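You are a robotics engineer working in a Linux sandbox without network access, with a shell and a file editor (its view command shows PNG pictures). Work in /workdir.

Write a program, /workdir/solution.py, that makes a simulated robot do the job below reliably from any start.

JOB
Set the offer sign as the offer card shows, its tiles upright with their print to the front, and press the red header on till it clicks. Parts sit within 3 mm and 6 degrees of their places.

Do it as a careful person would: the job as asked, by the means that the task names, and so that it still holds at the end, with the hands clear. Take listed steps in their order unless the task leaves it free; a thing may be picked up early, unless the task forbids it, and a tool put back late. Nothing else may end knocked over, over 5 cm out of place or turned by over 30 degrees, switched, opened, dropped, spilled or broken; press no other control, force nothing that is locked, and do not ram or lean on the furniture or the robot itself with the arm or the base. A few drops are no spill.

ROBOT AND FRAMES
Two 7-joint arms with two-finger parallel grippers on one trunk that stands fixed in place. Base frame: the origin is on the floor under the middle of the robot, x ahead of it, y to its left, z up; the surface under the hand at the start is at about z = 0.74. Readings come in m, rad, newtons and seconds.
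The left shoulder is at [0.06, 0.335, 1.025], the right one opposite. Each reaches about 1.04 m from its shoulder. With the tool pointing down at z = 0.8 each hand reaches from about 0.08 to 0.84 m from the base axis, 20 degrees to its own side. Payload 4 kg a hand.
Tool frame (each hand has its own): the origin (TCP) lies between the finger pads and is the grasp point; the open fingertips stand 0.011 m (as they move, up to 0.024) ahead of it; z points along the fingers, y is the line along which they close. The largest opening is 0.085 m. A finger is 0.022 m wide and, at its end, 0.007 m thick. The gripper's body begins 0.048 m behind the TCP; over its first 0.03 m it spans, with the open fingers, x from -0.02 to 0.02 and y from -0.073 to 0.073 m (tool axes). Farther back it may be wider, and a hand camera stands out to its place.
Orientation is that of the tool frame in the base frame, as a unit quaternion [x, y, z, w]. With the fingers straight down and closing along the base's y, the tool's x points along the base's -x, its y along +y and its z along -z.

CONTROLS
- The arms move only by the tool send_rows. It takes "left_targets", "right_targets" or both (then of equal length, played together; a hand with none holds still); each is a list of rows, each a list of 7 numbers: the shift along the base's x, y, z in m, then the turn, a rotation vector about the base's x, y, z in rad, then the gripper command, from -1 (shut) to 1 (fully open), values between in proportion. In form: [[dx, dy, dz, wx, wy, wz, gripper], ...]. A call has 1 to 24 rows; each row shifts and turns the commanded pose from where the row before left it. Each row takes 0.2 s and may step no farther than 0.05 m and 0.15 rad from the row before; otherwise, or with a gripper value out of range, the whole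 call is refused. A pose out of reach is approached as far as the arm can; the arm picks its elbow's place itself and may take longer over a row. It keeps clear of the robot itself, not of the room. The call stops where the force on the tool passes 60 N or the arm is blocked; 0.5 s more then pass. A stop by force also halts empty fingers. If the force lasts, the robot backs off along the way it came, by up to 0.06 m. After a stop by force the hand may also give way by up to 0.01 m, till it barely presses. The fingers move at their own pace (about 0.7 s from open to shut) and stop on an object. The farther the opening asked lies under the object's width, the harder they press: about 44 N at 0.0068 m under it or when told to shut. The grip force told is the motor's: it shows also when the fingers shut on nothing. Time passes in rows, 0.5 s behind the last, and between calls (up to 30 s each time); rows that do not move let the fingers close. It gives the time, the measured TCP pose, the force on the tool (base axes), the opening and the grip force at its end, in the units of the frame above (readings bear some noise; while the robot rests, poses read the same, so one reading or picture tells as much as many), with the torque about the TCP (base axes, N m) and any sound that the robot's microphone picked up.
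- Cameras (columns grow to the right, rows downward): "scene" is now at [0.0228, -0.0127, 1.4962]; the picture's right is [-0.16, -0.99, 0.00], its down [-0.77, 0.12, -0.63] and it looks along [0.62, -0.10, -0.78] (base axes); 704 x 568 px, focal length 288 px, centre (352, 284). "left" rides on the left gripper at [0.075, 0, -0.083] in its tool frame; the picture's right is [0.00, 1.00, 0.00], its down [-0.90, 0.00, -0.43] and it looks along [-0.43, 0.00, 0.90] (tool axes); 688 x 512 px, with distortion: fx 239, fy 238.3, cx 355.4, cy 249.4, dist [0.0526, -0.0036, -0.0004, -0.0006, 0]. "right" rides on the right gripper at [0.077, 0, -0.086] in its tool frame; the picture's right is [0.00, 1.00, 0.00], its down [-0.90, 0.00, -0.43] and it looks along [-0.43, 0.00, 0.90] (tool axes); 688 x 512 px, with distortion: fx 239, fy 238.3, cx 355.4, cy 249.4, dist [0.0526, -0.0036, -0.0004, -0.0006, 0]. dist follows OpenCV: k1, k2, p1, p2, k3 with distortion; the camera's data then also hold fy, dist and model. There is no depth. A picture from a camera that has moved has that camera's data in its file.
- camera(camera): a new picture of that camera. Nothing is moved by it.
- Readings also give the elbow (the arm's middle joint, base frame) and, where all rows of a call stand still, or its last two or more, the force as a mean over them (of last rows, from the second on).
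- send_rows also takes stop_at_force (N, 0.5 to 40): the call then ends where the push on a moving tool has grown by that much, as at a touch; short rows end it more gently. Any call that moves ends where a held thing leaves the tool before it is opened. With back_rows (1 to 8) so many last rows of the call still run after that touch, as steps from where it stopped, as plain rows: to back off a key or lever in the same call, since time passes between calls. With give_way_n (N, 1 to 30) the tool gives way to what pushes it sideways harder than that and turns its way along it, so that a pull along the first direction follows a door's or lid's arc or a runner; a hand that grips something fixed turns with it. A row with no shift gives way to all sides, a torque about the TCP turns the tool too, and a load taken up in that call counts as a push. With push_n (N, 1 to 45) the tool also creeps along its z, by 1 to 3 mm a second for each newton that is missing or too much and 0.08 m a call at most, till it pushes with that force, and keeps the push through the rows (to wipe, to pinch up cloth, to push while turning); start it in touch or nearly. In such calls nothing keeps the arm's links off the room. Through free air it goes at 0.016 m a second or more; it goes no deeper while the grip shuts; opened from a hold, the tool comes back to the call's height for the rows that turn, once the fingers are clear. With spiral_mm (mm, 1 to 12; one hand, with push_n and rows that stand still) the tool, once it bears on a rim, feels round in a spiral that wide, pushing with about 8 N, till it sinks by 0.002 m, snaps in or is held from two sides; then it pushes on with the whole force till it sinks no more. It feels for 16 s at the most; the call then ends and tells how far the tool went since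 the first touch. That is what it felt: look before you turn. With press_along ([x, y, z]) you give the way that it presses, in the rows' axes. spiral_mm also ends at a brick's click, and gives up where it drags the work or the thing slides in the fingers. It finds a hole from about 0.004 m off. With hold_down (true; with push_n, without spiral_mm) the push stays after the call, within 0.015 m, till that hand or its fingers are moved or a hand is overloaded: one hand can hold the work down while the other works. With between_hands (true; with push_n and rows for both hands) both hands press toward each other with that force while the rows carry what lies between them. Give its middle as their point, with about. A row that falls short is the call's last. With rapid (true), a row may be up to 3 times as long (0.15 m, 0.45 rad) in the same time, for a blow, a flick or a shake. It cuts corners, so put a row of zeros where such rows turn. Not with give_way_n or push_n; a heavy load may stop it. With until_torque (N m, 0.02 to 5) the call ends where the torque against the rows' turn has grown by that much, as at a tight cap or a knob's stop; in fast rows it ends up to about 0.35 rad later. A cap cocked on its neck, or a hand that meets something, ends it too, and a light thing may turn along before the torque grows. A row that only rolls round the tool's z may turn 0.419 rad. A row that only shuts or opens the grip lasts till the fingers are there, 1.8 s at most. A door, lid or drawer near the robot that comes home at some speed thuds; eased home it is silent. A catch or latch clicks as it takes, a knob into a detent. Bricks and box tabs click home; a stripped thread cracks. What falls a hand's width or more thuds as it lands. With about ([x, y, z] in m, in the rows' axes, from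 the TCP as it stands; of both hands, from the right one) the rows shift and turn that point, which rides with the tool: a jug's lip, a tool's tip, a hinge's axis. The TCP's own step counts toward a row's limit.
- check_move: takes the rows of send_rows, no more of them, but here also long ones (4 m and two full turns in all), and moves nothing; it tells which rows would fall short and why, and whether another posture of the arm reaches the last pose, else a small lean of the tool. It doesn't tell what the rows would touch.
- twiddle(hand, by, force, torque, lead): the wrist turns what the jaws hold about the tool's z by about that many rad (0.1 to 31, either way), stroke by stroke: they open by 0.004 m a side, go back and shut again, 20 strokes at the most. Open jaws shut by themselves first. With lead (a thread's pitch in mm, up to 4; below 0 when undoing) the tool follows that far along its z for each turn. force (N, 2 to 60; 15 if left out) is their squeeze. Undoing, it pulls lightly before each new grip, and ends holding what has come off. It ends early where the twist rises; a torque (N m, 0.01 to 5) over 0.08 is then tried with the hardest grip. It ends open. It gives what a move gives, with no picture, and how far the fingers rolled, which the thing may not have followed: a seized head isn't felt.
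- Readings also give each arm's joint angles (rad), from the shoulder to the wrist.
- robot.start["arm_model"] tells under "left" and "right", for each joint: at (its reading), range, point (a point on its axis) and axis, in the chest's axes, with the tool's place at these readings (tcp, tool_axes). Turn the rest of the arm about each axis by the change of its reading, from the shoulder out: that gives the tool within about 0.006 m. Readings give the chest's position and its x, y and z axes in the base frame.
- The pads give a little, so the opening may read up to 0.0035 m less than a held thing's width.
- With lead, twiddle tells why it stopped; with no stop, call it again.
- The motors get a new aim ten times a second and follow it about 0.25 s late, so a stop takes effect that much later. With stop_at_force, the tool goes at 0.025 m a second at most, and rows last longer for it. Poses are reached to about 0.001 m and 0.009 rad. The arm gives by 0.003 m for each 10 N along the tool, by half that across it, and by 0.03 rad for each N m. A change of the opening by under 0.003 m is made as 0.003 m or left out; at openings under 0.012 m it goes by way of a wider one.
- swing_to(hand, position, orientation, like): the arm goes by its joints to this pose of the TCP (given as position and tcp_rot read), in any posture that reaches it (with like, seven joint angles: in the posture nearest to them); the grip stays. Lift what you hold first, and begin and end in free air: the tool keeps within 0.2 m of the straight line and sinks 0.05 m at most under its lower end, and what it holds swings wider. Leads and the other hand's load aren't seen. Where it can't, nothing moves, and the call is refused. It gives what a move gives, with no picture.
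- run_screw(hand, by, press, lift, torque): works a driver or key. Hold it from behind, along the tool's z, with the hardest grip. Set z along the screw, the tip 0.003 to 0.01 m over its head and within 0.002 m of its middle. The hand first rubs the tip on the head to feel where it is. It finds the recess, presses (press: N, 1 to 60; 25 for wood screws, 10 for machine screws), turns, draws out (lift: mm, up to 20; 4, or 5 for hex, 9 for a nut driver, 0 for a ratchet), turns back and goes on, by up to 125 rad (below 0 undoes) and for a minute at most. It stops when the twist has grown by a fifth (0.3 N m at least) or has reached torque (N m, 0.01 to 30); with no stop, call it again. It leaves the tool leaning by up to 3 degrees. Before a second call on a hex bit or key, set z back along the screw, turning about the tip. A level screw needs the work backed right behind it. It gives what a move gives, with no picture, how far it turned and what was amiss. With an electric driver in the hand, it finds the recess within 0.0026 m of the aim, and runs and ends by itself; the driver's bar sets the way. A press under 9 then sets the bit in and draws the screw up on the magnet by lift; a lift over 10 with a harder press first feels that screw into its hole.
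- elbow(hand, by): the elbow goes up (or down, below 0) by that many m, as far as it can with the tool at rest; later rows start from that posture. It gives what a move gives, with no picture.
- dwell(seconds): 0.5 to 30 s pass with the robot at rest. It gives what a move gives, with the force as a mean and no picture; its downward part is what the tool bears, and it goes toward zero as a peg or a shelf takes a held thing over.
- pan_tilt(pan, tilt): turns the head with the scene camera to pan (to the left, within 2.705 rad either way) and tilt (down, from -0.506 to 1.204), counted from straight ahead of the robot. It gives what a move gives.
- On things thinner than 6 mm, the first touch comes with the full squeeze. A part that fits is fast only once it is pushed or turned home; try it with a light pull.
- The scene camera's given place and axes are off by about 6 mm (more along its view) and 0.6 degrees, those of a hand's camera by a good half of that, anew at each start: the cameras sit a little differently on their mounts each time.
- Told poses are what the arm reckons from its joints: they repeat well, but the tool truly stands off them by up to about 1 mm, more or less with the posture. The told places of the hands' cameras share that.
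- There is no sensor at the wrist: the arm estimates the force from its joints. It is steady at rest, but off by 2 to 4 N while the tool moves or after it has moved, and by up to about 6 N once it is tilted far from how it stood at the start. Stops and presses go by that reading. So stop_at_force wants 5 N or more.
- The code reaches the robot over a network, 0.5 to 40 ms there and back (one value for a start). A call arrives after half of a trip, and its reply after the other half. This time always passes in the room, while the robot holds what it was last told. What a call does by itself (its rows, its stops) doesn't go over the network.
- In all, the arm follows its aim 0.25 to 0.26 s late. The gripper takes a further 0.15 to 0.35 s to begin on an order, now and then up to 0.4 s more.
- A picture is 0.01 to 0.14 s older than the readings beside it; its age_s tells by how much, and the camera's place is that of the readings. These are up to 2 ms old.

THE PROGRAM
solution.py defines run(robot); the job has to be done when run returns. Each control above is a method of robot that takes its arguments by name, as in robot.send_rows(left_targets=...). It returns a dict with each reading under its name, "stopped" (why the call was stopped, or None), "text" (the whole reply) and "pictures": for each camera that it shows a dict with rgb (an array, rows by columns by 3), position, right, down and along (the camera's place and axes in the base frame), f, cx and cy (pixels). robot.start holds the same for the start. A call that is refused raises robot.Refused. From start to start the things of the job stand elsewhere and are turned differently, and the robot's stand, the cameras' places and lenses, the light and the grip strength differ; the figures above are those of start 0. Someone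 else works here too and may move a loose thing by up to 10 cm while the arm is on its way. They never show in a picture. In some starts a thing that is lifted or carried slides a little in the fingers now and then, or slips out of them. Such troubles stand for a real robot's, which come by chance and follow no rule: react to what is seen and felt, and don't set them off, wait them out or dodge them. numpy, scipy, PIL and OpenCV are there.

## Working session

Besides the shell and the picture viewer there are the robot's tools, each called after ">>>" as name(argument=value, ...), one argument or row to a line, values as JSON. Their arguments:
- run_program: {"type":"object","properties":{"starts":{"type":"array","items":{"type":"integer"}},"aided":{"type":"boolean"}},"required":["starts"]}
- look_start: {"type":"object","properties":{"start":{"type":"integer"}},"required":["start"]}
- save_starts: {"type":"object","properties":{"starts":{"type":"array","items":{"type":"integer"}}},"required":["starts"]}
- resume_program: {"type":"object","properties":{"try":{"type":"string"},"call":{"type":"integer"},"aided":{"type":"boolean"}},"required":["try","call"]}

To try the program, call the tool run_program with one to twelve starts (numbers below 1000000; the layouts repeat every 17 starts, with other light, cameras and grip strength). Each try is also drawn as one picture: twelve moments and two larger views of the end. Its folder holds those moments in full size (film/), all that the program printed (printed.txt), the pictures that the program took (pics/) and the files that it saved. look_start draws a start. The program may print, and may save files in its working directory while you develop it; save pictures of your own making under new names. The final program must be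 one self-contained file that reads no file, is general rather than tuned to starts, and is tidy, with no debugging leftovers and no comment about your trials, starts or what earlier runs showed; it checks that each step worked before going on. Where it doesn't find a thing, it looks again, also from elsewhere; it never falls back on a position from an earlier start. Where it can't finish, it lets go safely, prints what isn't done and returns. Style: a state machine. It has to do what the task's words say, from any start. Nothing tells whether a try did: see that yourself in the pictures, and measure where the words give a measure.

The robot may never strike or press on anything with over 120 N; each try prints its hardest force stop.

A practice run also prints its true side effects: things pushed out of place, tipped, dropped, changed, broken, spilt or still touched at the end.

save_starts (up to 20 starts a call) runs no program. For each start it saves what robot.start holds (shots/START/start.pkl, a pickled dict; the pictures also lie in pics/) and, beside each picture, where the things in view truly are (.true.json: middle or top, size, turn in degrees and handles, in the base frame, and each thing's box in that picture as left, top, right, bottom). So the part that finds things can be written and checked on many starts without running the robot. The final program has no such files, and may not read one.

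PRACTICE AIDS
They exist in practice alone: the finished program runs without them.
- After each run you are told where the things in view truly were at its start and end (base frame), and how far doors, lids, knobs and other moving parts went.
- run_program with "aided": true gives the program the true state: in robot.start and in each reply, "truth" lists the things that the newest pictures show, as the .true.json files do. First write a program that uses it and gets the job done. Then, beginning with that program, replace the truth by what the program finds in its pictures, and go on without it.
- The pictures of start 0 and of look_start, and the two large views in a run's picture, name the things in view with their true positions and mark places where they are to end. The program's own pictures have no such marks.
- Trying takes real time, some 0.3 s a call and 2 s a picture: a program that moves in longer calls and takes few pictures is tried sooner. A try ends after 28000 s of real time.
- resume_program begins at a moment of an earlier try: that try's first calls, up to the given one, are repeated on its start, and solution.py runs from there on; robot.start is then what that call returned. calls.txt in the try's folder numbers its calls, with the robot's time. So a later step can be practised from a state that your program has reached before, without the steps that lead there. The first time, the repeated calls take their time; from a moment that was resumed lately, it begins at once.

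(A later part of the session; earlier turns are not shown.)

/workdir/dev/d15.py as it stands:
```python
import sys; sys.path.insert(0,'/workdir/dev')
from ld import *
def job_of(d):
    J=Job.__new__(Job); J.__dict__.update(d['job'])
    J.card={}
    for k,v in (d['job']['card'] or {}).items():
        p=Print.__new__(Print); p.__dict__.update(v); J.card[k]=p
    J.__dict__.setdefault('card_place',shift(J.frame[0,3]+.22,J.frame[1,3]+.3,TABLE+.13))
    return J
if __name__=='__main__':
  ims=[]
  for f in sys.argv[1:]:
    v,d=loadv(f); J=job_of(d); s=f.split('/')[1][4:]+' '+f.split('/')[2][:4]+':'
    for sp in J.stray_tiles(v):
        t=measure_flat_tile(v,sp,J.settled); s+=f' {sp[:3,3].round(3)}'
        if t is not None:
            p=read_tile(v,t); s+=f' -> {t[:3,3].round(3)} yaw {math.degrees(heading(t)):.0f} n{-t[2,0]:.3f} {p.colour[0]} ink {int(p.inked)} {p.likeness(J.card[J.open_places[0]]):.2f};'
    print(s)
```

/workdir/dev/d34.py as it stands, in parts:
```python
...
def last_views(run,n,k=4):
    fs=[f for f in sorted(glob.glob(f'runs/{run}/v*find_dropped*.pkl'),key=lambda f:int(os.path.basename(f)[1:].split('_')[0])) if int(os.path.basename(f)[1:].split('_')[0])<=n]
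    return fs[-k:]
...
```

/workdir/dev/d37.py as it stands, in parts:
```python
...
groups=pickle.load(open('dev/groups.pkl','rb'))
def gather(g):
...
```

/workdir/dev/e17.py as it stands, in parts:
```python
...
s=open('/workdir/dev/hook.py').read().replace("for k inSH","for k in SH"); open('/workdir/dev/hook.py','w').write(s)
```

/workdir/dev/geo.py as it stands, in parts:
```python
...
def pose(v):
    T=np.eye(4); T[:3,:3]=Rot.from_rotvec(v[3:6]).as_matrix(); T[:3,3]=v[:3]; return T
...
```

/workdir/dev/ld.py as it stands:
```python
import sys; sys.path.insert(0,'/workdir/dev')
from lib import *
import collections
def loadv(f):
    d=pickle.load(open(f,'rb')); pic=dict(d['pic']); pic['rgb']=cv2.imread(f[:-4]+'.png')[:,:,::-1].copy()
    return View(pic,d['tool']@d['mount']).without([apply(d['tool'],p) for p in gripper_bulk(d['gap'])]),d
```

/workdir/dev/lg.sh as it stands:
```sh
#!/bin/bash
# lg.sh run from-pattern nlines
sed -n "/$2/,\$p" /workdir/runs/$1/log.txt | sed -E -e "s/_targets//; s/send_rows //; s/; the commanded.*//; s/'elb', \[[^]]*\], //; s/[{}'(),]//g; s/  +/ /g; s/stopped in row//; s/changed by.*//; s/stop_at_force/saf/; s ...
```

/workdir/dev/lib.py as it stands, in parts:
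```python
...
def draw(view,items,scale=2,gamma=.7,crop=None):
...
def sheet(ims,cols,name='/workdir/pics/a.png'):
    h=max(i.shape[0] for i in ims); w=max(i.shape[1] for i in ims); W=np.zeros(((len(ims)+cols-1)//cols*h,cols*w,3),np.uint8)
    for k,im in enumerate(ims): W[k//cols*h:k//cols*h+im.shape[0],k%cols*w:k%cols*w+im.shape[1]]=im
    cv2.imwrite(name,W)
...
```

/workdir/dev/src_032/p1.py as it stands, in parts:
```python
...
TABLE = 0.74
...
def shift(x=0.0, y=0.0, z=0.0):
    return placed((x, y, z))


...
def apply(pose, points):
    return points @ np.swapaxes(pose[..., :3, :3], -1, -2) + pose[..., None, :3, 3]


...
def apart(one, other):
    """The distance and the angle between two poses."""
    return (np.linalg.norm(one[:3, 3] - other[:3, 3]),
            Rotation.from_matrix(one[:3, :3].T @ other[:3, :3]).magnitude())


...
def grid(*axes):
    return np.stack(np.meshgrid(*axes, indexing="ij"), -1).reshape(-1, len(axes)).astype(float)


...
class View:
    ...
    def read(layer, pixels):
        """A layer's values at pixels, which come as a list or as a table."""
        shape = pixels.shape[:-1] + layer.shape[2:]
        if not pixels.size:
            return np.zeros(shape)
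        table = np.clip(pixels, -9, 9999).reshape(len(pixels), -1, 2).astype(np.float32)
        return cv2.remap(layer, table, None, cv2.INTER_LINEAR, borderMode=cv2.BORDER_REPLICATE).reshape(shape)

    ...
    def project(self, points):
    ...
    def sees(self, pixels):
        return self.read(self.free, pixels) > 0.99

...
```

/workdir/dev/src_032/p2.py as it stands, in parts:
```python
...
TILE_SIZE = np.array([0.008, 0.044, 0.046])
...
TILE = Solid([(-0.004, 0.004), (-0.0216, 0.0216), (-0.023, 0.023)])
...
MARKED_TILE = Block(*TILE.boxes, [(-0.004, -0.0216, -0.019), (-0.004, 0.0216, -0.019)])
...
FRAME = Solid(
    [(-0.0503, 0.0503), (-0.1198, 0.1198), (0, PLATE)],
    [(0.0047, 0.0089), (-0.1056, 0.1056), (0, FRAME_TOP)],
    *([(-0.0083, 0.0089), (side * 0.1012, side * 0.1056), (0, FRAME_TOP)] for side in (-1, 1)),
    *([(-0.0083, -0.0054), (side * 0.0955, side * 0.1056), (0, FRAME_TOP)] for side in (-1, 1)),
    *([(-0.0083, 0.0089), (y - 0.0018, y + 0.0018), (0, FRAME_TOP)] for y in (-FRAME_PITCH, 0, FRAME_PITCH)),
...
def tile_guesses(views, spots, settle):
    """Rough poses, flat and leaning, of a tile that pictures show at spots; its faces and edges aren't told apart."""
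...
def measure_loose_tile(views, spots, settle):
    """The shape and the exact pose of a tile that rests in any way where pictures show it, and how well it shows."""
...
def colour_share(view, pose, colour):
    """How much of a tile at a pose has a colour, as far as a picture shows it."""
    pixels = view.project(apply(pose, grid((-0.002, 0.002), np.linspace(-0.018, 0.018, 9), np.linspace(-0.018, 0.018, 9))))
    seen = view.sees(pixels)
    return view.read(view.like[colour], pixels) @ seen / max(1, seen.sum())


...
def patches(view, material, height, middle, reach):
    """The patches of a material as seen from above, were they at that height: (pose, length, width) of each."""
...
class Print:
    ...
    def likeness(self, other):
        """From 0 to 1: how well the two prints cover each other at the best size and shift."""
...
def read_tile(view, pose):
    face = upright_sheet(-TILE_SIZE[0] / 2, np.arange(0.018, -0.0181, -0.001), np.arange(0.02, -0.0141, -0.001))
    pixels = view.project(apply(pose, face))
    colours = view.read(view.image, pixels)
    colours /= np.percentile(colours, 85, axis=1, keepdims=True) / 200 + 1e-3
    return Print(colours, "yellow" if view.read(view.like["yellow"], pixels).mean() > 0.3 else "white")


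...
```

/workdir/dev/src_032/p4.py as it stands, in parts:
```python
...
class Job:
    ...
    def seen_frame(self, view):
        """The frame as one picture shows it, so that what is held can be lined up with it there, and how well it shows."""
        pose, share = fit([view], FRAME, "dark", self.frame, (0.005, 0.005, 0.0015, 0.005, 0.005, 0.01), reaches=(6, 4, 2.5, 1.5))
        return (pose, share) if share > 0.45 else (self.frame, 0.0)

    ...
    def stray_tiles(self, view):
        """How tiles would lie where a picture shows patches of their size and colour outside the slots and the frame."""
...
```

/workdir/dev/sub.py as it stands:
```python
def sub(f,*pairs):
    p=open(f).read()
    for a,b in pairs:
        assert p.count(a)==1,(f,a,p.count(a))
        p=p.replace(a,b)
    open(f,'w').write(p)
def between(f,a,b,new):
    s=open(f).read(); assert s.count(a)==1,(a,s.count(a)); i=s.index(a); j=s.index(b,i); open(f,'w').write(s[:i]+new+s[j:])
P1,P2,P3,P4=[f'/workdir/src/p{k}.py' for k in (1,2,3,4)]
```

```bash
cd /workdir && cat > dev/d40.py <<'E'
import sys; sys.path.insert(0,'/workdir/dev')
from d15 import *
run=sys.argv[1]; a,b=map(int,sys.argv[2:4]); P=np.array(list(map(float,sys.argv[4:7])))
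ims=[]
for f in sorted(glob.glob(f'runs/{run}/v*find_dropped*.pkl'),key=lambda f:int(os.path.basename(f)[1:].split('_')[0])):
    n=int(os.path.basename(f)[1:].split('_')[0])
    if not a<=n<=b: continue
    v,d=loadv(f); J=job_of(d); px=v.project(P[None])
    print(n,d['hand'][0],v.pose[:3,3].round(2),'sees',v.sees(px),[s[:2,3].round(2).tolist() for s in J.stray_tiles(v)],
      [(m,round(l,3),round(w,3)) for m in ('white','tile') for p,l,w in patches(v,m,TABLE+.012,shift(*P),(.06,.06))])
    if v.sees(px)[0]:
        im=draw(v,[],2,.8); x,y=np.clip((px[0]*2).astype(int),80,[1376-80,1024-80]); im=im[y-80:y+80,x-80:x+80].copy(); cv2.putText(im,str(n),(1,10),0,.35,(0,255,255)); ims.append(im)
sheet(ims[:16],8)
E
python3 dev/d40.py 032_start34 380 495 .475 .25 .763 | cut -c1-260
```

```text
382 l [0.47 0.01 1.16] sees [ True] [[0.47, 0.27], [0.48, 0.27]] [('white', 0.051, 0.012), ('tile', 0.051, 0.011)]
385 l [0.37 0.37 1.07] sees [ True] [[0.49, 0.24], [0.58, -0.21], [0.49, 0.24], [0.58, -0.21]] [('white', 0.049, 0.012), ('tile', 0.049, 0.011)]
388 l [0.38 0.17 1.07] sees [ True] [[0.48, 0.26], [0.48, 0.26]] [('white', 0.05, 0.013), ('tile', 0.05, 0.013)]
392 l [0.47 0.27 1.07] sees [ True] [[0.47, 0.25], [0.47, 0.25]] [('white', 0.049, 0.011), ('tile', 0.049, 0.011)]
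396 l [0.31 0.27 1.07] sees [ True] [[0.49, 0.25], [0.63, -0.02], [0.49, 0.25]] [('white', 0.049, 0.014), ('tile', 0.049, 0.013)]
399 l [ 0.4  -0.07  1.21] sees [ True] [[0.48, 0.27], [0.51, -0.07], [0.48, 0.27]] [('white', 0.052, 0.013), ('tile', 0.051, 0.012)]
402 l [0.53 0.06 1.24] sees [ True] [[0.48, -0.0], [0.47, 0.26], [0.47, 0.26], [0.49, -0.01]] [('white', 0.049, 0.011), ('tile', 0.049, 0.011)]
405 l [0.38 0.1  1.07] sees [False] [[0.63, -0.01]] []
408 l [ 0.38 -0.1   1.07] sees [ True] [[0.48, 0.28], [0.64, -0.02], [0.48, 0.28]] [('white', 0.052, 0.016), ('tile', 0.052, 0.016)]
411 l [ 0.48 -0.    1.07] sees [ True] [[0.47, 0.27], [0.63, 0.0], [0.47, 0.27]] [('white', 0.055, 0.012), ('tile', 0.055, 0.012)]
414 l [ 0.32 -0.    1.07] sees [ True] [[0.49, 0.27], [0.49, 0.27]] [('white', 0.056, 0.017), ('tile', 0.056, 0.016)]
420 r [ 0.58 -0.11  1.17] sees [ True] [[0.47, 0.27], [0.56, -0.15], [0.47, 0.28], [0.56, -0.15]] [('white', 0.053, 0.01), ('tile', 0.049, 0.01)]
423 r [ 0.46 -0.25  1.07] sees [False] [] []
427 r [ 0.46 -0.05  1.07] sees [False] [] []
430 r [ 0.56 -0.15  1.07] sees [ True] [[0.47, 0.28], [0.55, -0.14], [0.47, 0.28], [0.55, -0.14]] [('white', 0.031, 0.01), ('tile', 0.031, 0.01)]
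434 r [ 0.4  -0.15  1.07] sees [False] [] []
438 r [ 0.56 -0.31  1.07] sees [ True] [[0.47, 0.3], [0.46, 0.3]] [('white', 0.041, 0.012), ('tile', 0.028, 0.011)]
442 r [ 0.5  -0.03  1.22] sees [ True] [[0.48, 0.01], [0.47, 0.27], [0.47, 0.27], [0.49, -0.0]] [('white', 0.051, 0.011), ('tile', 0.051, 0.01)]
445 r [ 0.64 -0.16  1.25] sees [ True] [[0.46, 0.27], [0.54, -0.35], [0.55, -0.14], [0.66, -0.33], [0.71, -0.03], [0.71, -0.09], [0.46, 0.27], [0.54, -0.36], [0.55, -0.14], [0.66, -0.33]] [('white', 0.054, 0.011), ('tile', 0.049, 0.011)]
448 r [ 0.44 -0.45  1.07] sees [False] [[0.49, -0.42], [0.71, -0.21], [0.49, -0.42]] []
452 r [ 0.44 -0.25  1.07] sees [False] [] []
455 r [ 0.54 -0.35  1.07] sees [False] [] []
459 r [ 0.38 -0.35  1.07] sees [False] [] []
463 r [ 0.56 -0.43  1.07] sees [False] [[0.51, -0.37], [0.56, 0.27], [0.61, 0.3], [0.69, 0.32]] []
466 r [ 0.56 -0.23  1.07] sees [False] [[0.53, -0.34], [0.57, -0.3], [0.53, -0.34], [0.57, -0.3]] []
470 r [ 0.66 -0.33  1.07] sees [False] [[0.61, -0.29], [0.62, -0.29]] []
474 r [ 0.5  -0.33  1.07] sees [False] [] []
480 l [0.61 0.07 1.07] sees [ True] [[0.46, 0.26], [0.71, -0.01], [0.46, 0.27]] [('white', 0.066, 0.016), ('tile', 0.051, 0.01)]
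484 l [ 0.61 -0.13  1.07] sees [ True] [[0.46, 0.29], [0.46, 0.29], [0.64, -0.16]] [('white', 0.039, 0.01), ('tile', 0.039, 0.01)]
487 l [ 0.71 -0.03  1.07] sees [ True] [[0.46, 0.27]] [('white', 0.087, 0.021), ('tile', 0.071, 0.019)]
490 l [ 0.55 -0.03  1.07] sees [ True] [[0.47, 0.28], [0.55, -0.13], [0.47, 0.28]] [('white', 0.053, 0.01), ('tile', 0.049, 0.01)]
494 l [0.71 0.13 1.07] sees [ True] [[0.46, 0.27], [0.63, 0.1], [0.52, -0.35], [0.63, 0.1]] [('white', 0.028, 0.017)]
```

View /workdir/pics/a.png

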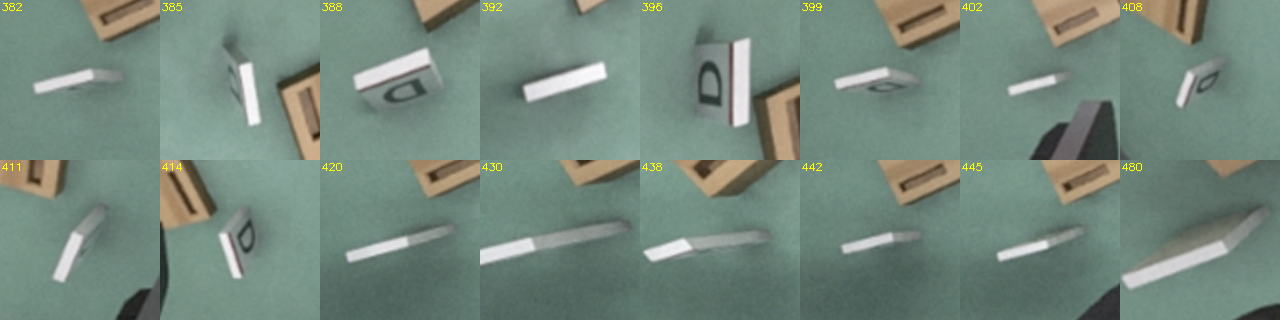

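```bash
cd /workdir && sed -n '/^class View/,/^class Outline/p' src/p1.py | head -120; cat dev/d37.py dev/d38.py
```

```text
class View:
    """A picture, its camera's pose, and how much each pixel looks like each of the job's materials."""

    def __init__(self, picture, pose):
        self.picture, self.pose = picture, pose
        self.image = picture["rgb"].astype(np.float32)
        self.free = np.pad(np.ones_like(self.image[4:-4, 4:-4, 0]), 4)
        logs = np.log(cv2.GaussianBlur(self.image, (0, 0), 0.6) + 8)
        tone = np.dstack([logs[..., 0] - logs[..., 1], logs[..., 1] - logs[..., 2], logs.mean(2)])
        spots = self.project(grid(np.arange(0.3, 0.95, 0.02), np.arange(-0.6, 0.45, 0.02), [TABLE]))
        table = self.read(tone, spots[self.sees(spots)])
        red, yellow, light = np.moveaxis(tone - np.median(table[table[:, 0] <= np.median(table[:, 0])], 0), 2, 0)
        plain = ramp(red, 0.08, 0.2) * ramp(red, 0.8, 0.6) * ramp(light, -0.9, -0.55)
        self.like = {
            "dark": ramp(light, -0.1, -0.7) * ramp(red, 0.8, 0.55) * ramp(yellow, 0.6, 0.3),
            "black": ramp(light, -0.3, -1.1) * ramp(red, 0.9, 0.7),
            "red": ramp(red, 0.5, 0.85),
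            "wood": plain * ramp(yellow, 0.0, 0.12),
            "white": plain * ramp(yellow, 0.14, 0.02) * ramp(light, -0.7, -0.35),
            "yellow": ramp(yellow, 0.4, 0.7) * ramp(red, 1.0, 0.8),
        }
        glaring = plain * ramp(red - 0.25 * yellow, 0.34, 0.29)
        self.like["tile"] = (np.max([self.like["white"], self.like["yellow"], glaring], 0)
                             * ramp(light + 0.5 * yellow, -0.25, -0.05))

    @staticmethod
    def told(picture):
        """Where the robot says that the picture's camera is."""
        axes = np.column_stack([picture["right"], picture["down"], picture["along"]])
        return placed(picture["position"], Rotation.from_matrix(axes).as_matrix())

    @staticmethod
    def read(layer, pixels):
        """A layer's values at pixels, which come as a list or as a table."""
        shape = pixels.shape[:-1] + layer.shape[2:]
        if not pixels.size:
            return np.zeros(shape)
        table = np.clip(pixels, -9, 9999).reshape(len(pixels), -1, 2).astype(np.float32)
        return cv2.remap(layer, table, None, cv2.INTER_LINEAR, borderMode=cv2.BORDER_REPLICATE).reshape(shape)

    def without(self, bodies):
        """The same view less the parts that bodies, each given by its corners, take up."""
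        view = copy.copy(self)
        view.free = self.free.copy()
        for corners in bodies:
            hull = cv2.convexHull(np.clip(self.project(corners), -3000, 3000).astype(np.int32))
            cv2.fillConvexPoly(view.free, hull, 0)
        return view

    def whole(self):
        """The same view with no part of it left out."""
        view = copy.copy(self)
        view.free = np.pad(np.ones_like(self.free)[4:-4, 4:-4], 4)
        return view

    def project(self, points):
        seen = (points - self.pose[:3, 3]) @ self.pose[:3, :3]
        depth = np.maximum(seen[..., 2], 1e-3)
        x, y = seen[..., 0] / depth, seen[..., 1] / depth
        k1, k2, p1, p2, k3 = self.picture.get("dist", [0] * 5)
        r = np.minimum(x * x + y * y, 6)
        gain = 1 + r * (k1 + r * (k2 + r * k3))
        x, y = x * gain + 2 * p1 * x * y + p2 * (r + 2 * x * x), y * gain + p1 * (r + 2 * y * y) + 2 * p2 * x * y
        lens = self.picture
        return np.stack([lens["f"] * x + lens["cx"], lens.get("fy", lens["f"]) * y + lens["cy"]], -1)

    def rays(self, pixels):
        """The directions, in the base frame, in which pixels look."""
        lens = self.picture
        matrix = np.array([[lens["f"], 0, lens["cx"]], [0, lens.get("fy", lens["f"]), lens["cy"]], [0, 0, 1]])
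        flat = cv2.undistortPoints(np.reshape(pixels, (-1, 1, 2)).astype(float), matrix,
                                   np.array(lens.get("dist", [0] * 5), float))[:, 0]
        return np.column_stack([flat, np.ones(len(flat))]) @ self.pose[:3, :3].T

    def sees(self, pixels):
        return self.read(self.free, pixels) > 0.99

    def ending(self, material, inner, outer):
        """How clearly a material ends between inner and outer pixels; "any" is whatever isn't black."""
        if material != "any":
            return self.read(self.like[material], inner) - self.read(self.like[material], outer)
        jump = np.linalg.norm(self.read(self.image, inner) - self.read(self.image, outer), axis=-1)
        return np.sqrt(ramp(jump, 5, 120)) * ramp(self.read(self.like["black"], inner), 1.0, 0.6)

    def edges(self, pixels, normals, material, reach):
        """For each pixel, how far along its normal the material ends, and how clearly."""
        offsets = np.arange(-reach - 2, reach + 2.01, 0.25)
        lines = pixels[:, None] + offsets[:, None] * normals[:, None]
        aside = normals[:, None, ::-1] * [-1, 1]
        colour = np.mean([self.read(self.image, lines + k * aside) for k in (-1, 0, 1)], 0)
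        slope = np.linalg.norm(ndimage.gaussian_filter1d(colour, 2.5, axis=1, order=1), axis=2)
        ends = ramp(self.ending(material, lines[:, :-16], lines[:, 16:]), 0.05, 0.4)
        before, here, after = slope[:, 7:-9], slope[:, 8:-8], slope[:, 9:-7]
        clear = (here >= before) * (here > after) * ramp(here, 0.3, 1.5) * ends
        offsets = offsets[8:-8]
        best = np.argmax(clear * np.sqrt(here) * np.exp(-(offsets / reach) ** 2), 1)
        pick = np.arange(len(pixels)), best
        between = (before - after)[pick] / np.minimum((before - 2 * here + after)[pick], -1e-6)
        return offsets[best] + 0.125 * np.clip(between, -1, 1), clear[pick]


# ---------------------------------------------------------------- shapes, and fitting them to pictures

class Outline:
import sys; sys.path.insert(0,'/workdir/dev')
from d15 import *
from multiprocessing import Pool
groups=pickle.load(open('dev/groups.pkl','rb'))
def gather(g):
    views,spots=[],[]
    for f in g['files']:
        v,d=loadv(f); J=job_of(d)
        near=min(J.stray_tiles(v),key=lambda n:apart(n,g['spot'])[0],default=None)
        if near is not None and apart(near,g['spot'])[0]<.04:
            views.append(v.without([J.uprights()]*int(v.pose[0,3]<J.frame[0,3]<near[0,3]))); spots.append(near)
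        if len(views)==4: break
    return J,views,spots
def work(k):
    g=groups[k]; J,views,spots=gather(g)
    if not views: return None
    shape,pose,share=measure_loose_tile(views,spots,J.settled); col=J.card[J.open_places[0]].colour
    lk=[read_tile(v,pose).likeness(J.card[J.open_places[0]]) for v in views if facing(v,pose)>.5]
    ims=[]
    for v in views[:2]:
        im=draw(v,[(shape,pose)],2,.8); x,y=np.clip((v.project(pose[None,:3,3])[0]*2).astype(int),50,[1376-50,1024-50]); ims.append(im[y-50:y+50,x-50:x+50].copy())
    return dict(k=k,n=len(views),share=share,marked=shape is MARKED_TILE,pose=pose,col=[colour_share(v,pose,col) for v in views],c=col,lk=max(lk,default=-1),ims=ims,
       slot=min([apart(pose,t)[0] for t in J.standing_tiles()]),low=apply(pose,TILE.corners[0])[:,2].min()-TABLE,name=g['files'][0][5:22])
if __name__=='__main__':
    cv2.setNumThreads(1)
    with Pool(2) as p: R=[r for r in p.map(work,range(len(groups)),1) if r]
    pickle.dump(R,open('dev/d37.pkl','wb')); print(len(R))
import sys; sys.path.insert(0,'/workdir/dev')
from lib import *
R=pickle.load(open('dev/d37.pkl','rb'))
sel=[r for r in R if eval(sys.argv[1])]; sel.sort(key=lambda r:-r['share']); print(len(sel)); ims=[]
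for r in sel[:60]:
    im=np.hstack((r['ims']*2)[:2]); t=math.degrees(math.acos(np.clip(-r['pose'][2,0],-1,1)))
    cv2.putText(im,f"{r['k']} n{r['n']} s{r['share']:.2f} {r['c'][0]}{np.median(r['col']):.2f}",(1,10),0,.4,(0,255,255)); cv2.putText(im,f"{'M' if r['marked'] else 'p'} t{t:.0f} l{r['lk']:.2f} z{r['low']*1000:.0f} d{r['slot']*1000:.0f}",(1,96),0,.4,(0,255,255)); ims.append(im)
sheet(ims,6)
```

```bash
cd /workdir && cat > dev/d41.py <<'E'
import sys; sys.path.insert(0,'/workdir/dev')
from d15 import *
import lib
run=sys.argv[1]; P=shift(*map(float,sys.argv[3:6])); views,spots=[],[]
for n in sys.argv[2].split(','):
    v,d=loadv(glob.glob(f'runs/{run}/v{int(n):03d}_*.pkl')[0]); J=job_of(d)
    near=min(J.stray_tiles(v),key=lambda s:apart(s,P)[0]); views.append(v); spots.append(near)
w=J.card[J.open_places[0]]
for g in tile_guesses(views,spots,J.settled): print('guess',g[:3,3].round(3),g[:3,0].round(2))
shape,t,share=measure_loose_tile(views,spots,J.settled)
print(shape is MARKED_TILE,t[:3,3].round(3),t[:3,0].round(2),t[:3,2].round(2),share,[round(colour_share(v,t,w.colour),2) for v in views],[round(read_tile(v,t).likeness(w),2) for v in views])
ims=[]
for v in views:
    x,y=np.clip((v.project(P[None,:3,3])[0]*2).astype(int),80,[1376-80,1024-80])
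    ims.append(draw(v,[(TILE,t)],2,.8)[y-80:y+80,x-80:x+80].copy())
    ims.append(cv2.resize(np.dstack([(v.like[w.colour]*255).astype(np.uint8)]*3),None,fx=2,fy=2)[y-80:y+80,x-80:x+80].copy())
    px=v.project(apply(P,grid([0],[0,.004],[-.008,0.021]))); print(v.read(v.image,px).round().tolist())
sheet(ims,8)
E
python3 dev/d41.py 032_start34 385,388,392,396 .475 .25 .763
```

```text
guess [0.48  0.23  0.744] [-0. -0. -1.]
guess [0.473 0.252 0.744] [-0. -0. -1.]
guess [0.475 0.25  0.768] [-0.96 -0.25 -0.09]
guess [0.475 0.248 0.768] [0.97 0.23 0.09]
guess [0.48  0.248 0.771] [-0.88 -0.22 -0.42]
guess [0.477 0.255 0.771] [-0.92 -0.25 -0.3 ]
False [0.474 0.25  0.763] [0.96 0.27 0.  ] [-0. -0.  1.] 0.8413461538461539 [np.float64(0.57), np.float64(0.53), np.float64(1.0), np.float64(0.43)] [0.76, 0.83, 0.0, 0.83]
[[118.0, 127.0, 122.0], [241.0, 239.0, 241.0], [145.0, 148.0, 147.0], [241.0, 242.0, 243.0]]
[[78.0, 92.0, 87.0], [224.0, 222.0, 224.0], [67.0, 80.0, 76.0], [224.0, 222.0, 224.0]]
[[231.0, 231.0, 235.0], [230.0, 231.0, 234.0], [226.0, 227.0, 231.0], [229.0, 229.0, 232.0]]
[[108.0, 120.0, 116.0], [224.0, 221.0, 224.0], [39.0, 51.0, 47.0], [223.0, 220.0, 223.0]]
```

View /workdir/pics/a.png

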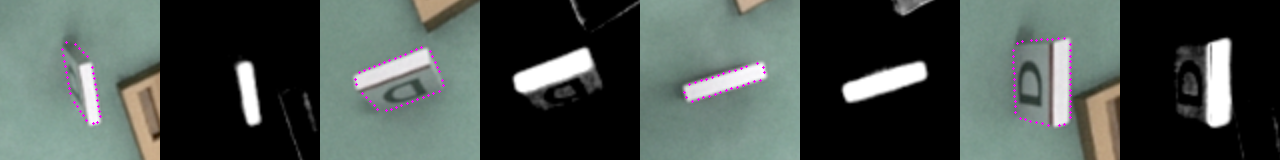

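```bash
cd /workdir && cat dev/d36.py; cat > dev/d42.py <<'E'
import sys; sys.path.insert(0,'/workdir/dev')
from d37 import *
R=pickle.load(open('dev/d37.pkl','rb'))
def top_share(view,pose,colour):
    up=np.abs(pose[2,:3]).argmax(); ax=[np.linspace(-1,1,9)*(s/2-m) for s,m in zip(TILE_SIZE,(.002,.004,.004))]; ax[up]=[np.sign(pose[2,up])*TILE_SIZE[up]/2]
    px=view.project(apply(pose,grid(*ax))); seen=view.sees(px)
    return view.read(view.like[colour],px)@seen/max(1,seen.sum())
for r in sorted(R,key=lambda r:-r['share']):
    if r['n']<2 or r['low']<-.01 or r['slot']<.022: continue
    J,views,spots=gather(groups[r['k']]); t=np.median([top_share(v,r['pose'],r['c']) for v in views]); c=np.median(r['col'])
    if abs(r['pose'][2,0])<.95 and (t>.6 or c>.6): print(r['k'],r['c'][0],'share %.2f col %.2f top %.2f nx %.2f'%(r['share'],c,t,r['pose'][2,0]),r['pose'][:3,3].round(2))
E
python3 dev/d42.py
```

```text
import sys; sys.path.insert(0,'/workdir/dev')
from d15 import *
num=lambda f:int(os.path.basename(f)[1:].split('_')[0])
groups=[]
for run in sorted(glob.glob('runs/031_*'))+['runs/025_start38','runs/026_start40','runs/030_start40','runs/027_start42']:
    fs=sorted(glob.glob(run+'/v*find_dropped*.pkl'),key=num); spots=[]; cur=None
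    for f in fs:
        v,d=loadv(f); J=job_of(d); eye=v.pose[:3,3]
        if apart(d['tool'],placed(d['tool'][:3,3],leaning(25)[:3,:3]))[1]<.02:
            spots=J.stray_tiles(v); cur=None; continue
        def idx(sp):
            s=SIDES[d['hand']]
            for k,(b,a) in enumerate(((0.1, 0.1), (0.1, -0.1), (0, 0), (0.16, 0), (0, 0.16), (0, -0.16))):
                if np.hypot(min(sp[0,3]-b,.72)-eye[0],sp[1,3]+a*s-eye[1])<.004: return k
        if cur is not None and idx(cur['spot']) is not None and idx(cur['spot'])>=cur['k']: cur['k']=idx(cur['spot']); cur['files'].append(f); continue
        m=[(idx(sp),k) for k,sp in enumerate(spots) if idx(sp) is not None]
        if not m: cur=None; print('?',end=''); continue
        k,j=min(m); cur={'spot':spots[j],'k':k,'files':[f]}; groups.append(cur)
pickle.dump(groups,open('dev/groups.pkl','wb')); print(len(groups),collections.Counter(len(g['files']) for g in groups))
v,d=loadv('runs/027_start42/v399_insert_tile_l.pkl'); J=job_of(d); T=d['tool']@J.held
zs=np.arange(-.026,-.015,.0005); c=v.read(v.image,v.project(apply(T,upright_sheet(-.004,np.linspace(-.01,.01,9),zs)))).mean(1)
for z,k in zip(zs,c): print(round(z*1000,1),k.round(),end='; ')
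6 y share 0.97 col 0.82 top 1.00 nx -0.00 [ 0.57 -0.25  0.76]
92 w share 0.96 col 1.00 top 1.00 nx 0.77 [ 0.6  -0.14  0.76]
31 y share 0.95 col 0.96 top 1.00 nx 0.00 [0.59 0.19 0.78]
73 w share 0.94 col 1.00 top 1.00 nx -0.49 [0.56 0.06 0.76]
38 w share 0.93 col 0.79 top 1.00 nx -0.01 [0.59 0.32 0.77]
36 w share 0.93 col 0.85 top 1.00 nx -0.01 [0.59 0.33 0.77]
33 y share 0.92 col 0.97 top 1.00 nx -0.00 [0.59 0.19 0.78]
32 y share 0.92 col 0.97 top 1.00 nx -0.00 [0.59 0.19 0.78]
37 w share 0.90 col 0.80 top 1.00 nx -0.01 [0.59 0.32 0.77]
71 w share 0.89 col 0.85 top 0.78 nx -0.93 [0.64 0.08 0.75]
39 w share 0.84 col 0.84 top 1.00 nx -0.01 [0.59 0.32 0.77]
91 w share 0.83 col 0.96 top 1.00 nx 0.00 [ 0.63 -0.28  0.77]
30 y share 0.81 col 0.98 top 1.00 nx 0.00 [0.59 0.19 0.78]
46 w share 0.77 col 0.77 top 1.00 nx 0.23 [0.79 0.39 0.76]
89 w share 0.67 col 0.83 top 1.00 nx -0.41 [ 0.59 -0.27  0.77]
102 w share 0.67 col 1.00 top 1.00 nx 0.72 [ 0.54 -0.18  0.76]
```

```bash
cd /workdir && python3 - <<'E'
import sys; sys.path.insert(0,'dev')
from sub import *
sub(P2,'''    """How much of a tile at a pose has a colour, as far as a picture shows it."""
    pixels = view.project(apply(pose, grid((-0.002, 0.002), np.linspace(-0.018, 0.018, 9), np.linspace(-0.018, 0.018, 9))))
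''','''    """How much of a tile's upper side, which is lit best, has a colour, as far as a picture shows it."""
    up, spans = np.abs(pose[2, :3]).argmax(), list(np.outer((0.002, 0.018, 0.018), np.linspace(-1, 1, 9)))
    spans[up] = [np.sign(pose[2, up]) * TILE_SIZE[up] / 2]
    pixels = view.project(apply(pose, grid(*spans)))
''')
E
dev/lg.sh 032_start44 "STATE carry_tile after call 27" 48
```

```text
STATE carry_tile after call 272 t 534.6 open 7
 #273 right: 7 t 536.6 r [0.3516 -0.0487 1.0504] F [-0.6 -0.3 1.5] gap 0.044 [0.0 1.3 0.8] 
 #274 swing_to t 545.2 r [0.5503 -0.0354 1.05] F [2.6 -1.5 -1.6] gap 0.044 [-1.0 -1.4 0.2] 
 #275 right: 3 t 546.3 r [0.5501 -0.0355 0.9673] F [2.4 -0.9 0.1] gap 0.044 [-1.0 -1.5 0.0] 
 #276 right: 4 t 547.6 r [0.6503 -0.0354 0.9678] F [2.2 0.9 -2.2] gap 0.044 [-0.8 -1.4 0.1] 
STATE insert_tile after call 276 t 547.6 open 7
 #277 look v277_insert_tile_r
 fit FRAME dark 0.71 [-1.5 -0. -0.1 -0. -0.3 0.2] at [ 0.6687 -0.0607 0.7399]
 fit MARKED_TILE any 0.67 [ 1.6 0. 0.3 1.6 16.7 -0.3] at [ 0.6714 -0.0353 0.9537]
 fit MARKED_TILE any 0.97 [ 1.5 -0. -4.2 0.4 -12.1 -0.4] at [ 0.6712 -0.0353 0.9491]
 #278 right: 1 t 548.8 r [0.6474 -0.0352 0.9632] F [2.7 -1.2 -2.2] gap 0.044 [-0.8 -1.4 0.1] 
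 #279 look v279_insert_tile_r
 fit FRAME dark 0.48 [ 1. 0.4 0. -0.7 0.2 2.8] at [ 0.6712 -0.0604 0.74 ]
 fit MARKED_TILE any 0.97 [-0. -0. 0. 0.1 -0.6 -0.4] at [ 0.6682 -0.0351 0.9444]
 fit TILE any 0.98 [-0.1 0. 0.1 0.8 1.6 -0.9] at [ 0.6681 -0.0351 0.9444]
 #280 right: 1 t 549.7 r [0.6476 -0.0352 0.9635] F [2.7 -1.4 -2.1] gap 0.044 [-0.8 -1.4 0.1] 
 #281 right: 6 saf: 8 t 551.1 r [0.6471 -0.035 0.9562] F [2.7 -1.6 1.4] gap 0.044 [-0.8 -1.4 0.1]  4  the force on the tool 
 #282 right: 2 t 552.0 r [0.6471 -0.0351 0.9663] F [1.1 -0.9 -1.7] gap 0.044 [-0.8 -1.4 0.1] 
 #283 look v283_insert_tile_r
 fit FRAME dark 0.29 [ 0.5 0. 0. -0.1 0.1 0.3] at [ 0.6707 -0.0607 0.74 ]
 fit MARKED_TILE any 0.97 [ 0. 0. 0. 0. -2.9 0.3] at [ 0.6678 -0.035 0.9475]
 fit MARKED_TILE any 0.97 [ 0. 0. 0. 0. -3. 0.3] at [ 0.6678 -0.035 0.9475]
 fit TILE any 0.95 [-0.1 0.1 0.1 1.6 0. -0.3] at [ 0.6677 -0.035 0.9476]
 #284 right: 1 t 553.2 r [0.6479 -0.0349 0.9628] F [1.7 0.3 -1.4] gap 0.044 [-0.8 -1.4 0.1] 
 #285 right: 6 saf: 8 t 554.6 r [0.6488 -0.0347 0.9553] F [1.3 -2.3 -1.4] gap 0.044 [-0.8 -1.4 0.1]  5  the force on the tool 
 #286 right: 2 t 555.5 r [0.6459 -0.0359 0.9651] F [1.9 -2.0 -1.9] gap 0.044 [-0.8 -1.3 0.1] 
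 #287 look v287_insert_tile_r
 fit FRAME dark 0.15 [ 0.6 -0. 0.1 0.2 0.1 -0.7] at [ 0.6708 -0.0607 0.7401]
 fit MARKED_TILE any 0.97 [ 0.2 -0. -0.1 -1.1 -1.8 0.7] at [ 0.6665 -0.036 0.9461]
 fit MARKED_TILE any 0.97 [ 0.2 -0. -0.1 -1.1 -1.7 0.7] at [ 0.6666 -0.036 0.9461]
 fit TILE any 0.96 [ 0.1 -0. -0.1 0.1 -0.2 -0. ] at [ 0.6664 -0.036 0.9462]
 #288 right: 1 t 556.7 r [0.6449 -0.0355 0.9626] F [3.7 -1.5 -1.5] gap 0.044 [-0.8 -1.4 0.1] 
 #289 right: 6 saf: 8 t 558.1 r [0.6451 -0.036 0.9565] F [2.6 -0.9 0.5] gap 0.044 [-0.8 -1.4 0.1]  4  the force on the tool 
 #290 right: 1 t 558.8 r [0.646 -0.0349 0.9659] F [2.3 -1.2 -3.6] gap 0.044 [-0.8 -1.3 0.1] 
 #291 look v291_insert_tile_r
 fit FRAME dark 0.21 [ 0.8 -0. 0.1 0.2 0.1 -1. ] at [ 0.6709 -0.0607 0.7401]
 fit MARKED_TILE any 0.97 [ 0.1 -0. -0. -1.2 -1.9 0.7] at [ 0.6665 -0.035 0.9469]
 fit MARKED_TILE any 0.97 [ 0.1 -0. -0. -1.2 -1.9 0.7] at [ 0.6665 -0.035 0.9469]
 fit TILE any 0.95 [ 0. 0. 0. -0.2 0.4 0. ] at [ 0.6664 -0.035 0.9469]
 #292 right: 1 t 560.0 r [0.6488 -0.0349 0.9628] F [2.8 -1.3 -1.3] gap 0.044 [-0.8 -1.3 0.1] 
 #293 right: 6 saf: 8 t 561.6 r [0.6504 -0.0349 0.9375] F [3.7 0.8 -1.1] gap 0.044 [-0.8 -1.4 0.1] 
 #294 right: 1 t 562.8 r [0.6489 -0.0349 0.937] F [3.3 -2.3 -0.9] gap 0.0548 [-0.8 -1.4 0.1] 
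STATE check_tile after call 294 t 562.8 open 7
 #295 right: 5 t 564.3 r [0.5599 -0.0352 1.0499] F [2.0 -0.5 -1.0] gap 0.0548 [-1.0 -1.3 0.2] 
 #296 swing_to t 570.9 r [0.4901 -0.1014 1.0497] F [0.8 -0.5 -1.8] gap 0.0548 [0.4 0.7 -0.9] 
 #297 right: 3 t 572.0 r [0.4906 -0.1006 0.9898] F [-0.6 0.0 1.2] gap 0.0548 [0.4 0.5 -1.0] 
 #298 look v298_check_tile_r
 fit FRAME dark 1.0 [ 0.2 0.8 -0.4 -1.1 -1.2 1. ] at [ 0.6704 -0.06 0.7396]Traceback (most recent call last):
  File "<stdin>", line 3, in <module>
  File "/workdir/dev/sub.py", line 3, in sub
    for a,b in pairs:
        ^^^
ValueError: too many values to unpack (expected 2)
```

```bash
cd /workdir && cat dev/sub.py | head -20; python3 - <<'E'
import sys; sys.path.insert(0,'dev')
from sub import *
sub(P2,[('''    """How much of a tile at a pose has a colour, as far as a picture shows it."""
    pixels = view.project(apply(pose, grid((-0.002, 0.002), np.linspace(-0.018, 0.018, 9), np.linspace(-0.018, 0.018, 9))))
''','''    """How much of a tile's upper side, which is lit best, has a colour, as far as a picture shows it."""
    up, spans = np.abs(pose[2, :3]).argmax(), list(np.outer((0.002, 0.018, 0.018), np.linspace(-1, 1, 9)))
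    spans[up] = [np.sign(pose[2, up]) * TILE_SIZE[up] / 2]
    pixels = view.project(apply(pose, grid(*spans)))
''')])
E
sed -n '/^class Outline/,$p' src/p1.py | sed -n '/^def fit/,$p'; cat dev/d29.py
cat > dev/d43.py <<'E'
import sys; sys.path.insert(0,'/workdir/dev')
from d15 import *
ims=[]
for a in sys.argv[1:]:
    v,d=loadv(glob.glob('runs/'+a+'_*.pkl')[0]); J=job_of(d); F,s=J.seen_frame(v); print(a,s,F[:3,3].round(4),J.frame[:3,3].round(4))
    im=draw(v,[(FRAME,F)],2,.6); x,y=np.clip((v.project((F@shift(z=.15))[None,:3,3])[0]*2).astype(int),[310,200],[1376-310,1024-200]); ims.append(im[y-200:y+200,x-310:x+310].copy())
sheet(ims,2)
E
python3 dev/d43.py 032_start44/v277 032_start44/v279 032_start44/v283 032_start44/v298
```

```text
def sub(f,*pairs):
    p=open(f).read()
    for a,b in pairs:
        assert p.count(a)==1,(f,a,p.count(a))
        p=p.replace(a,b)
    open(f,'w').write(p)
def between(f,a,b,new):
    s=open(f).read(); assert s.count(a)==1,(a,s.count(a)); i=s.index(a); j=s.index(b,i); open(f,'w').write(s[:i]+new+s[j:])
P1,P2,P3,P4=[f'/workdir/src/p{k}.py' for k in (1,2,3,4)]
def fit(views, shape, material, pose, slack, start=None, reaches=(4, 2.5, 1.5)):
    """Moves a shape, expected within the slack of a pose, onto its outline in pictures.

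    Gives the pose and the share of the outline that was found there."""
    slack, change = np.array(slack, float) + 1e-7, inv(pose) @ (pose if start is None else start)
    step = np.r_[change[:3, 3], Rotation.from_matrix(change[:3, :3]).as_rotvec()] / slack
    for reach in reaches:
        marks = []
        for view in views:
            points, pixels, normals = traced(view, shape, pose @ stepped(step * slack))
            if len(points) >= 12:
                offsets, weights = view.edges(pixels, normals, material, reach)
                marks.append((view, points, pixels + offsets[:, None] * normals, normals, weights))
        if not marks:
            return pose, 0.0
        weights = np.concatenate([mark[4] for mark in marks])

        def misses(step):
            trial = pose @ stepped(step * slack)
            return np.concatenate([((view.project(apply(trial, points)) - found) * normals).sum(1)
                                   for view, points, found, normals, _ in marks])

        for _ in range(6):
            miss = misses(step)
            slopes = np.array([misses(step + 0.01 * axis) - miss for axis in np.eye(6)]) / 0.01
            trust = 2 * weights / (1 + (3 * miss / reach) ** 2)
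            step = step - np.linalg.solve(slopes * trust @ slopes.T + np.eye(6), slopes @ (trust * miss) + step)
    return pose @ stepped(step * slack), float(np.mean((weights > 0.2) & (np.abs(misses(step)) < 1)))
import sys; sys.path.insert(0,'/workdir/dev')
from d15 import *
ims=[]
for a in sys.argv[1:]:
    f=glob.glob('runs/'+a+'*.pkl')[0]; v,d=loadv(f); J=job_of(d)
    if 'pick_dropped' in f: it=[(TILE,J.dropped)]
    else: it=[(TILE,d['tool']@J.held)]; print(vec(J.held))
    ims+=[draw(v.whole(),it,2,.7,(330,330))]
    if 'insert' in f:
        cv2.circle(ims[-1],(5,5),2,(0,255,0))
sheet(ims,3)
032_start44/v277 0.7142857142857143 [ 0.6687 -0.0607  0.7399] [ 0.6702 -0.0607  0.74  ]
032_start44/v279 0.47619047619047616 [ 0.6712 -0.0604  0.74  ] [ 0.6702 -0.0607  0.74  ]
032_start44/v283 0.0 [ 0.6702 -0.0607  0.74  ] [ 0.6702 -0.0607  0.74  ]
032_start44/v298 0.9956331877729258 [ 0.6704 -0.06    0.7396] [ 0.6702 -0.0607  0.74  ]Traceback (most recent call last):
  File "<stdin>", line 3, in <module>
  File "/workdir/dev/sub.py", line 3, in sub
    for a,b in pairs:
        ^^^
ValueError: not enough values to unpack (expected 2, got 1)
```

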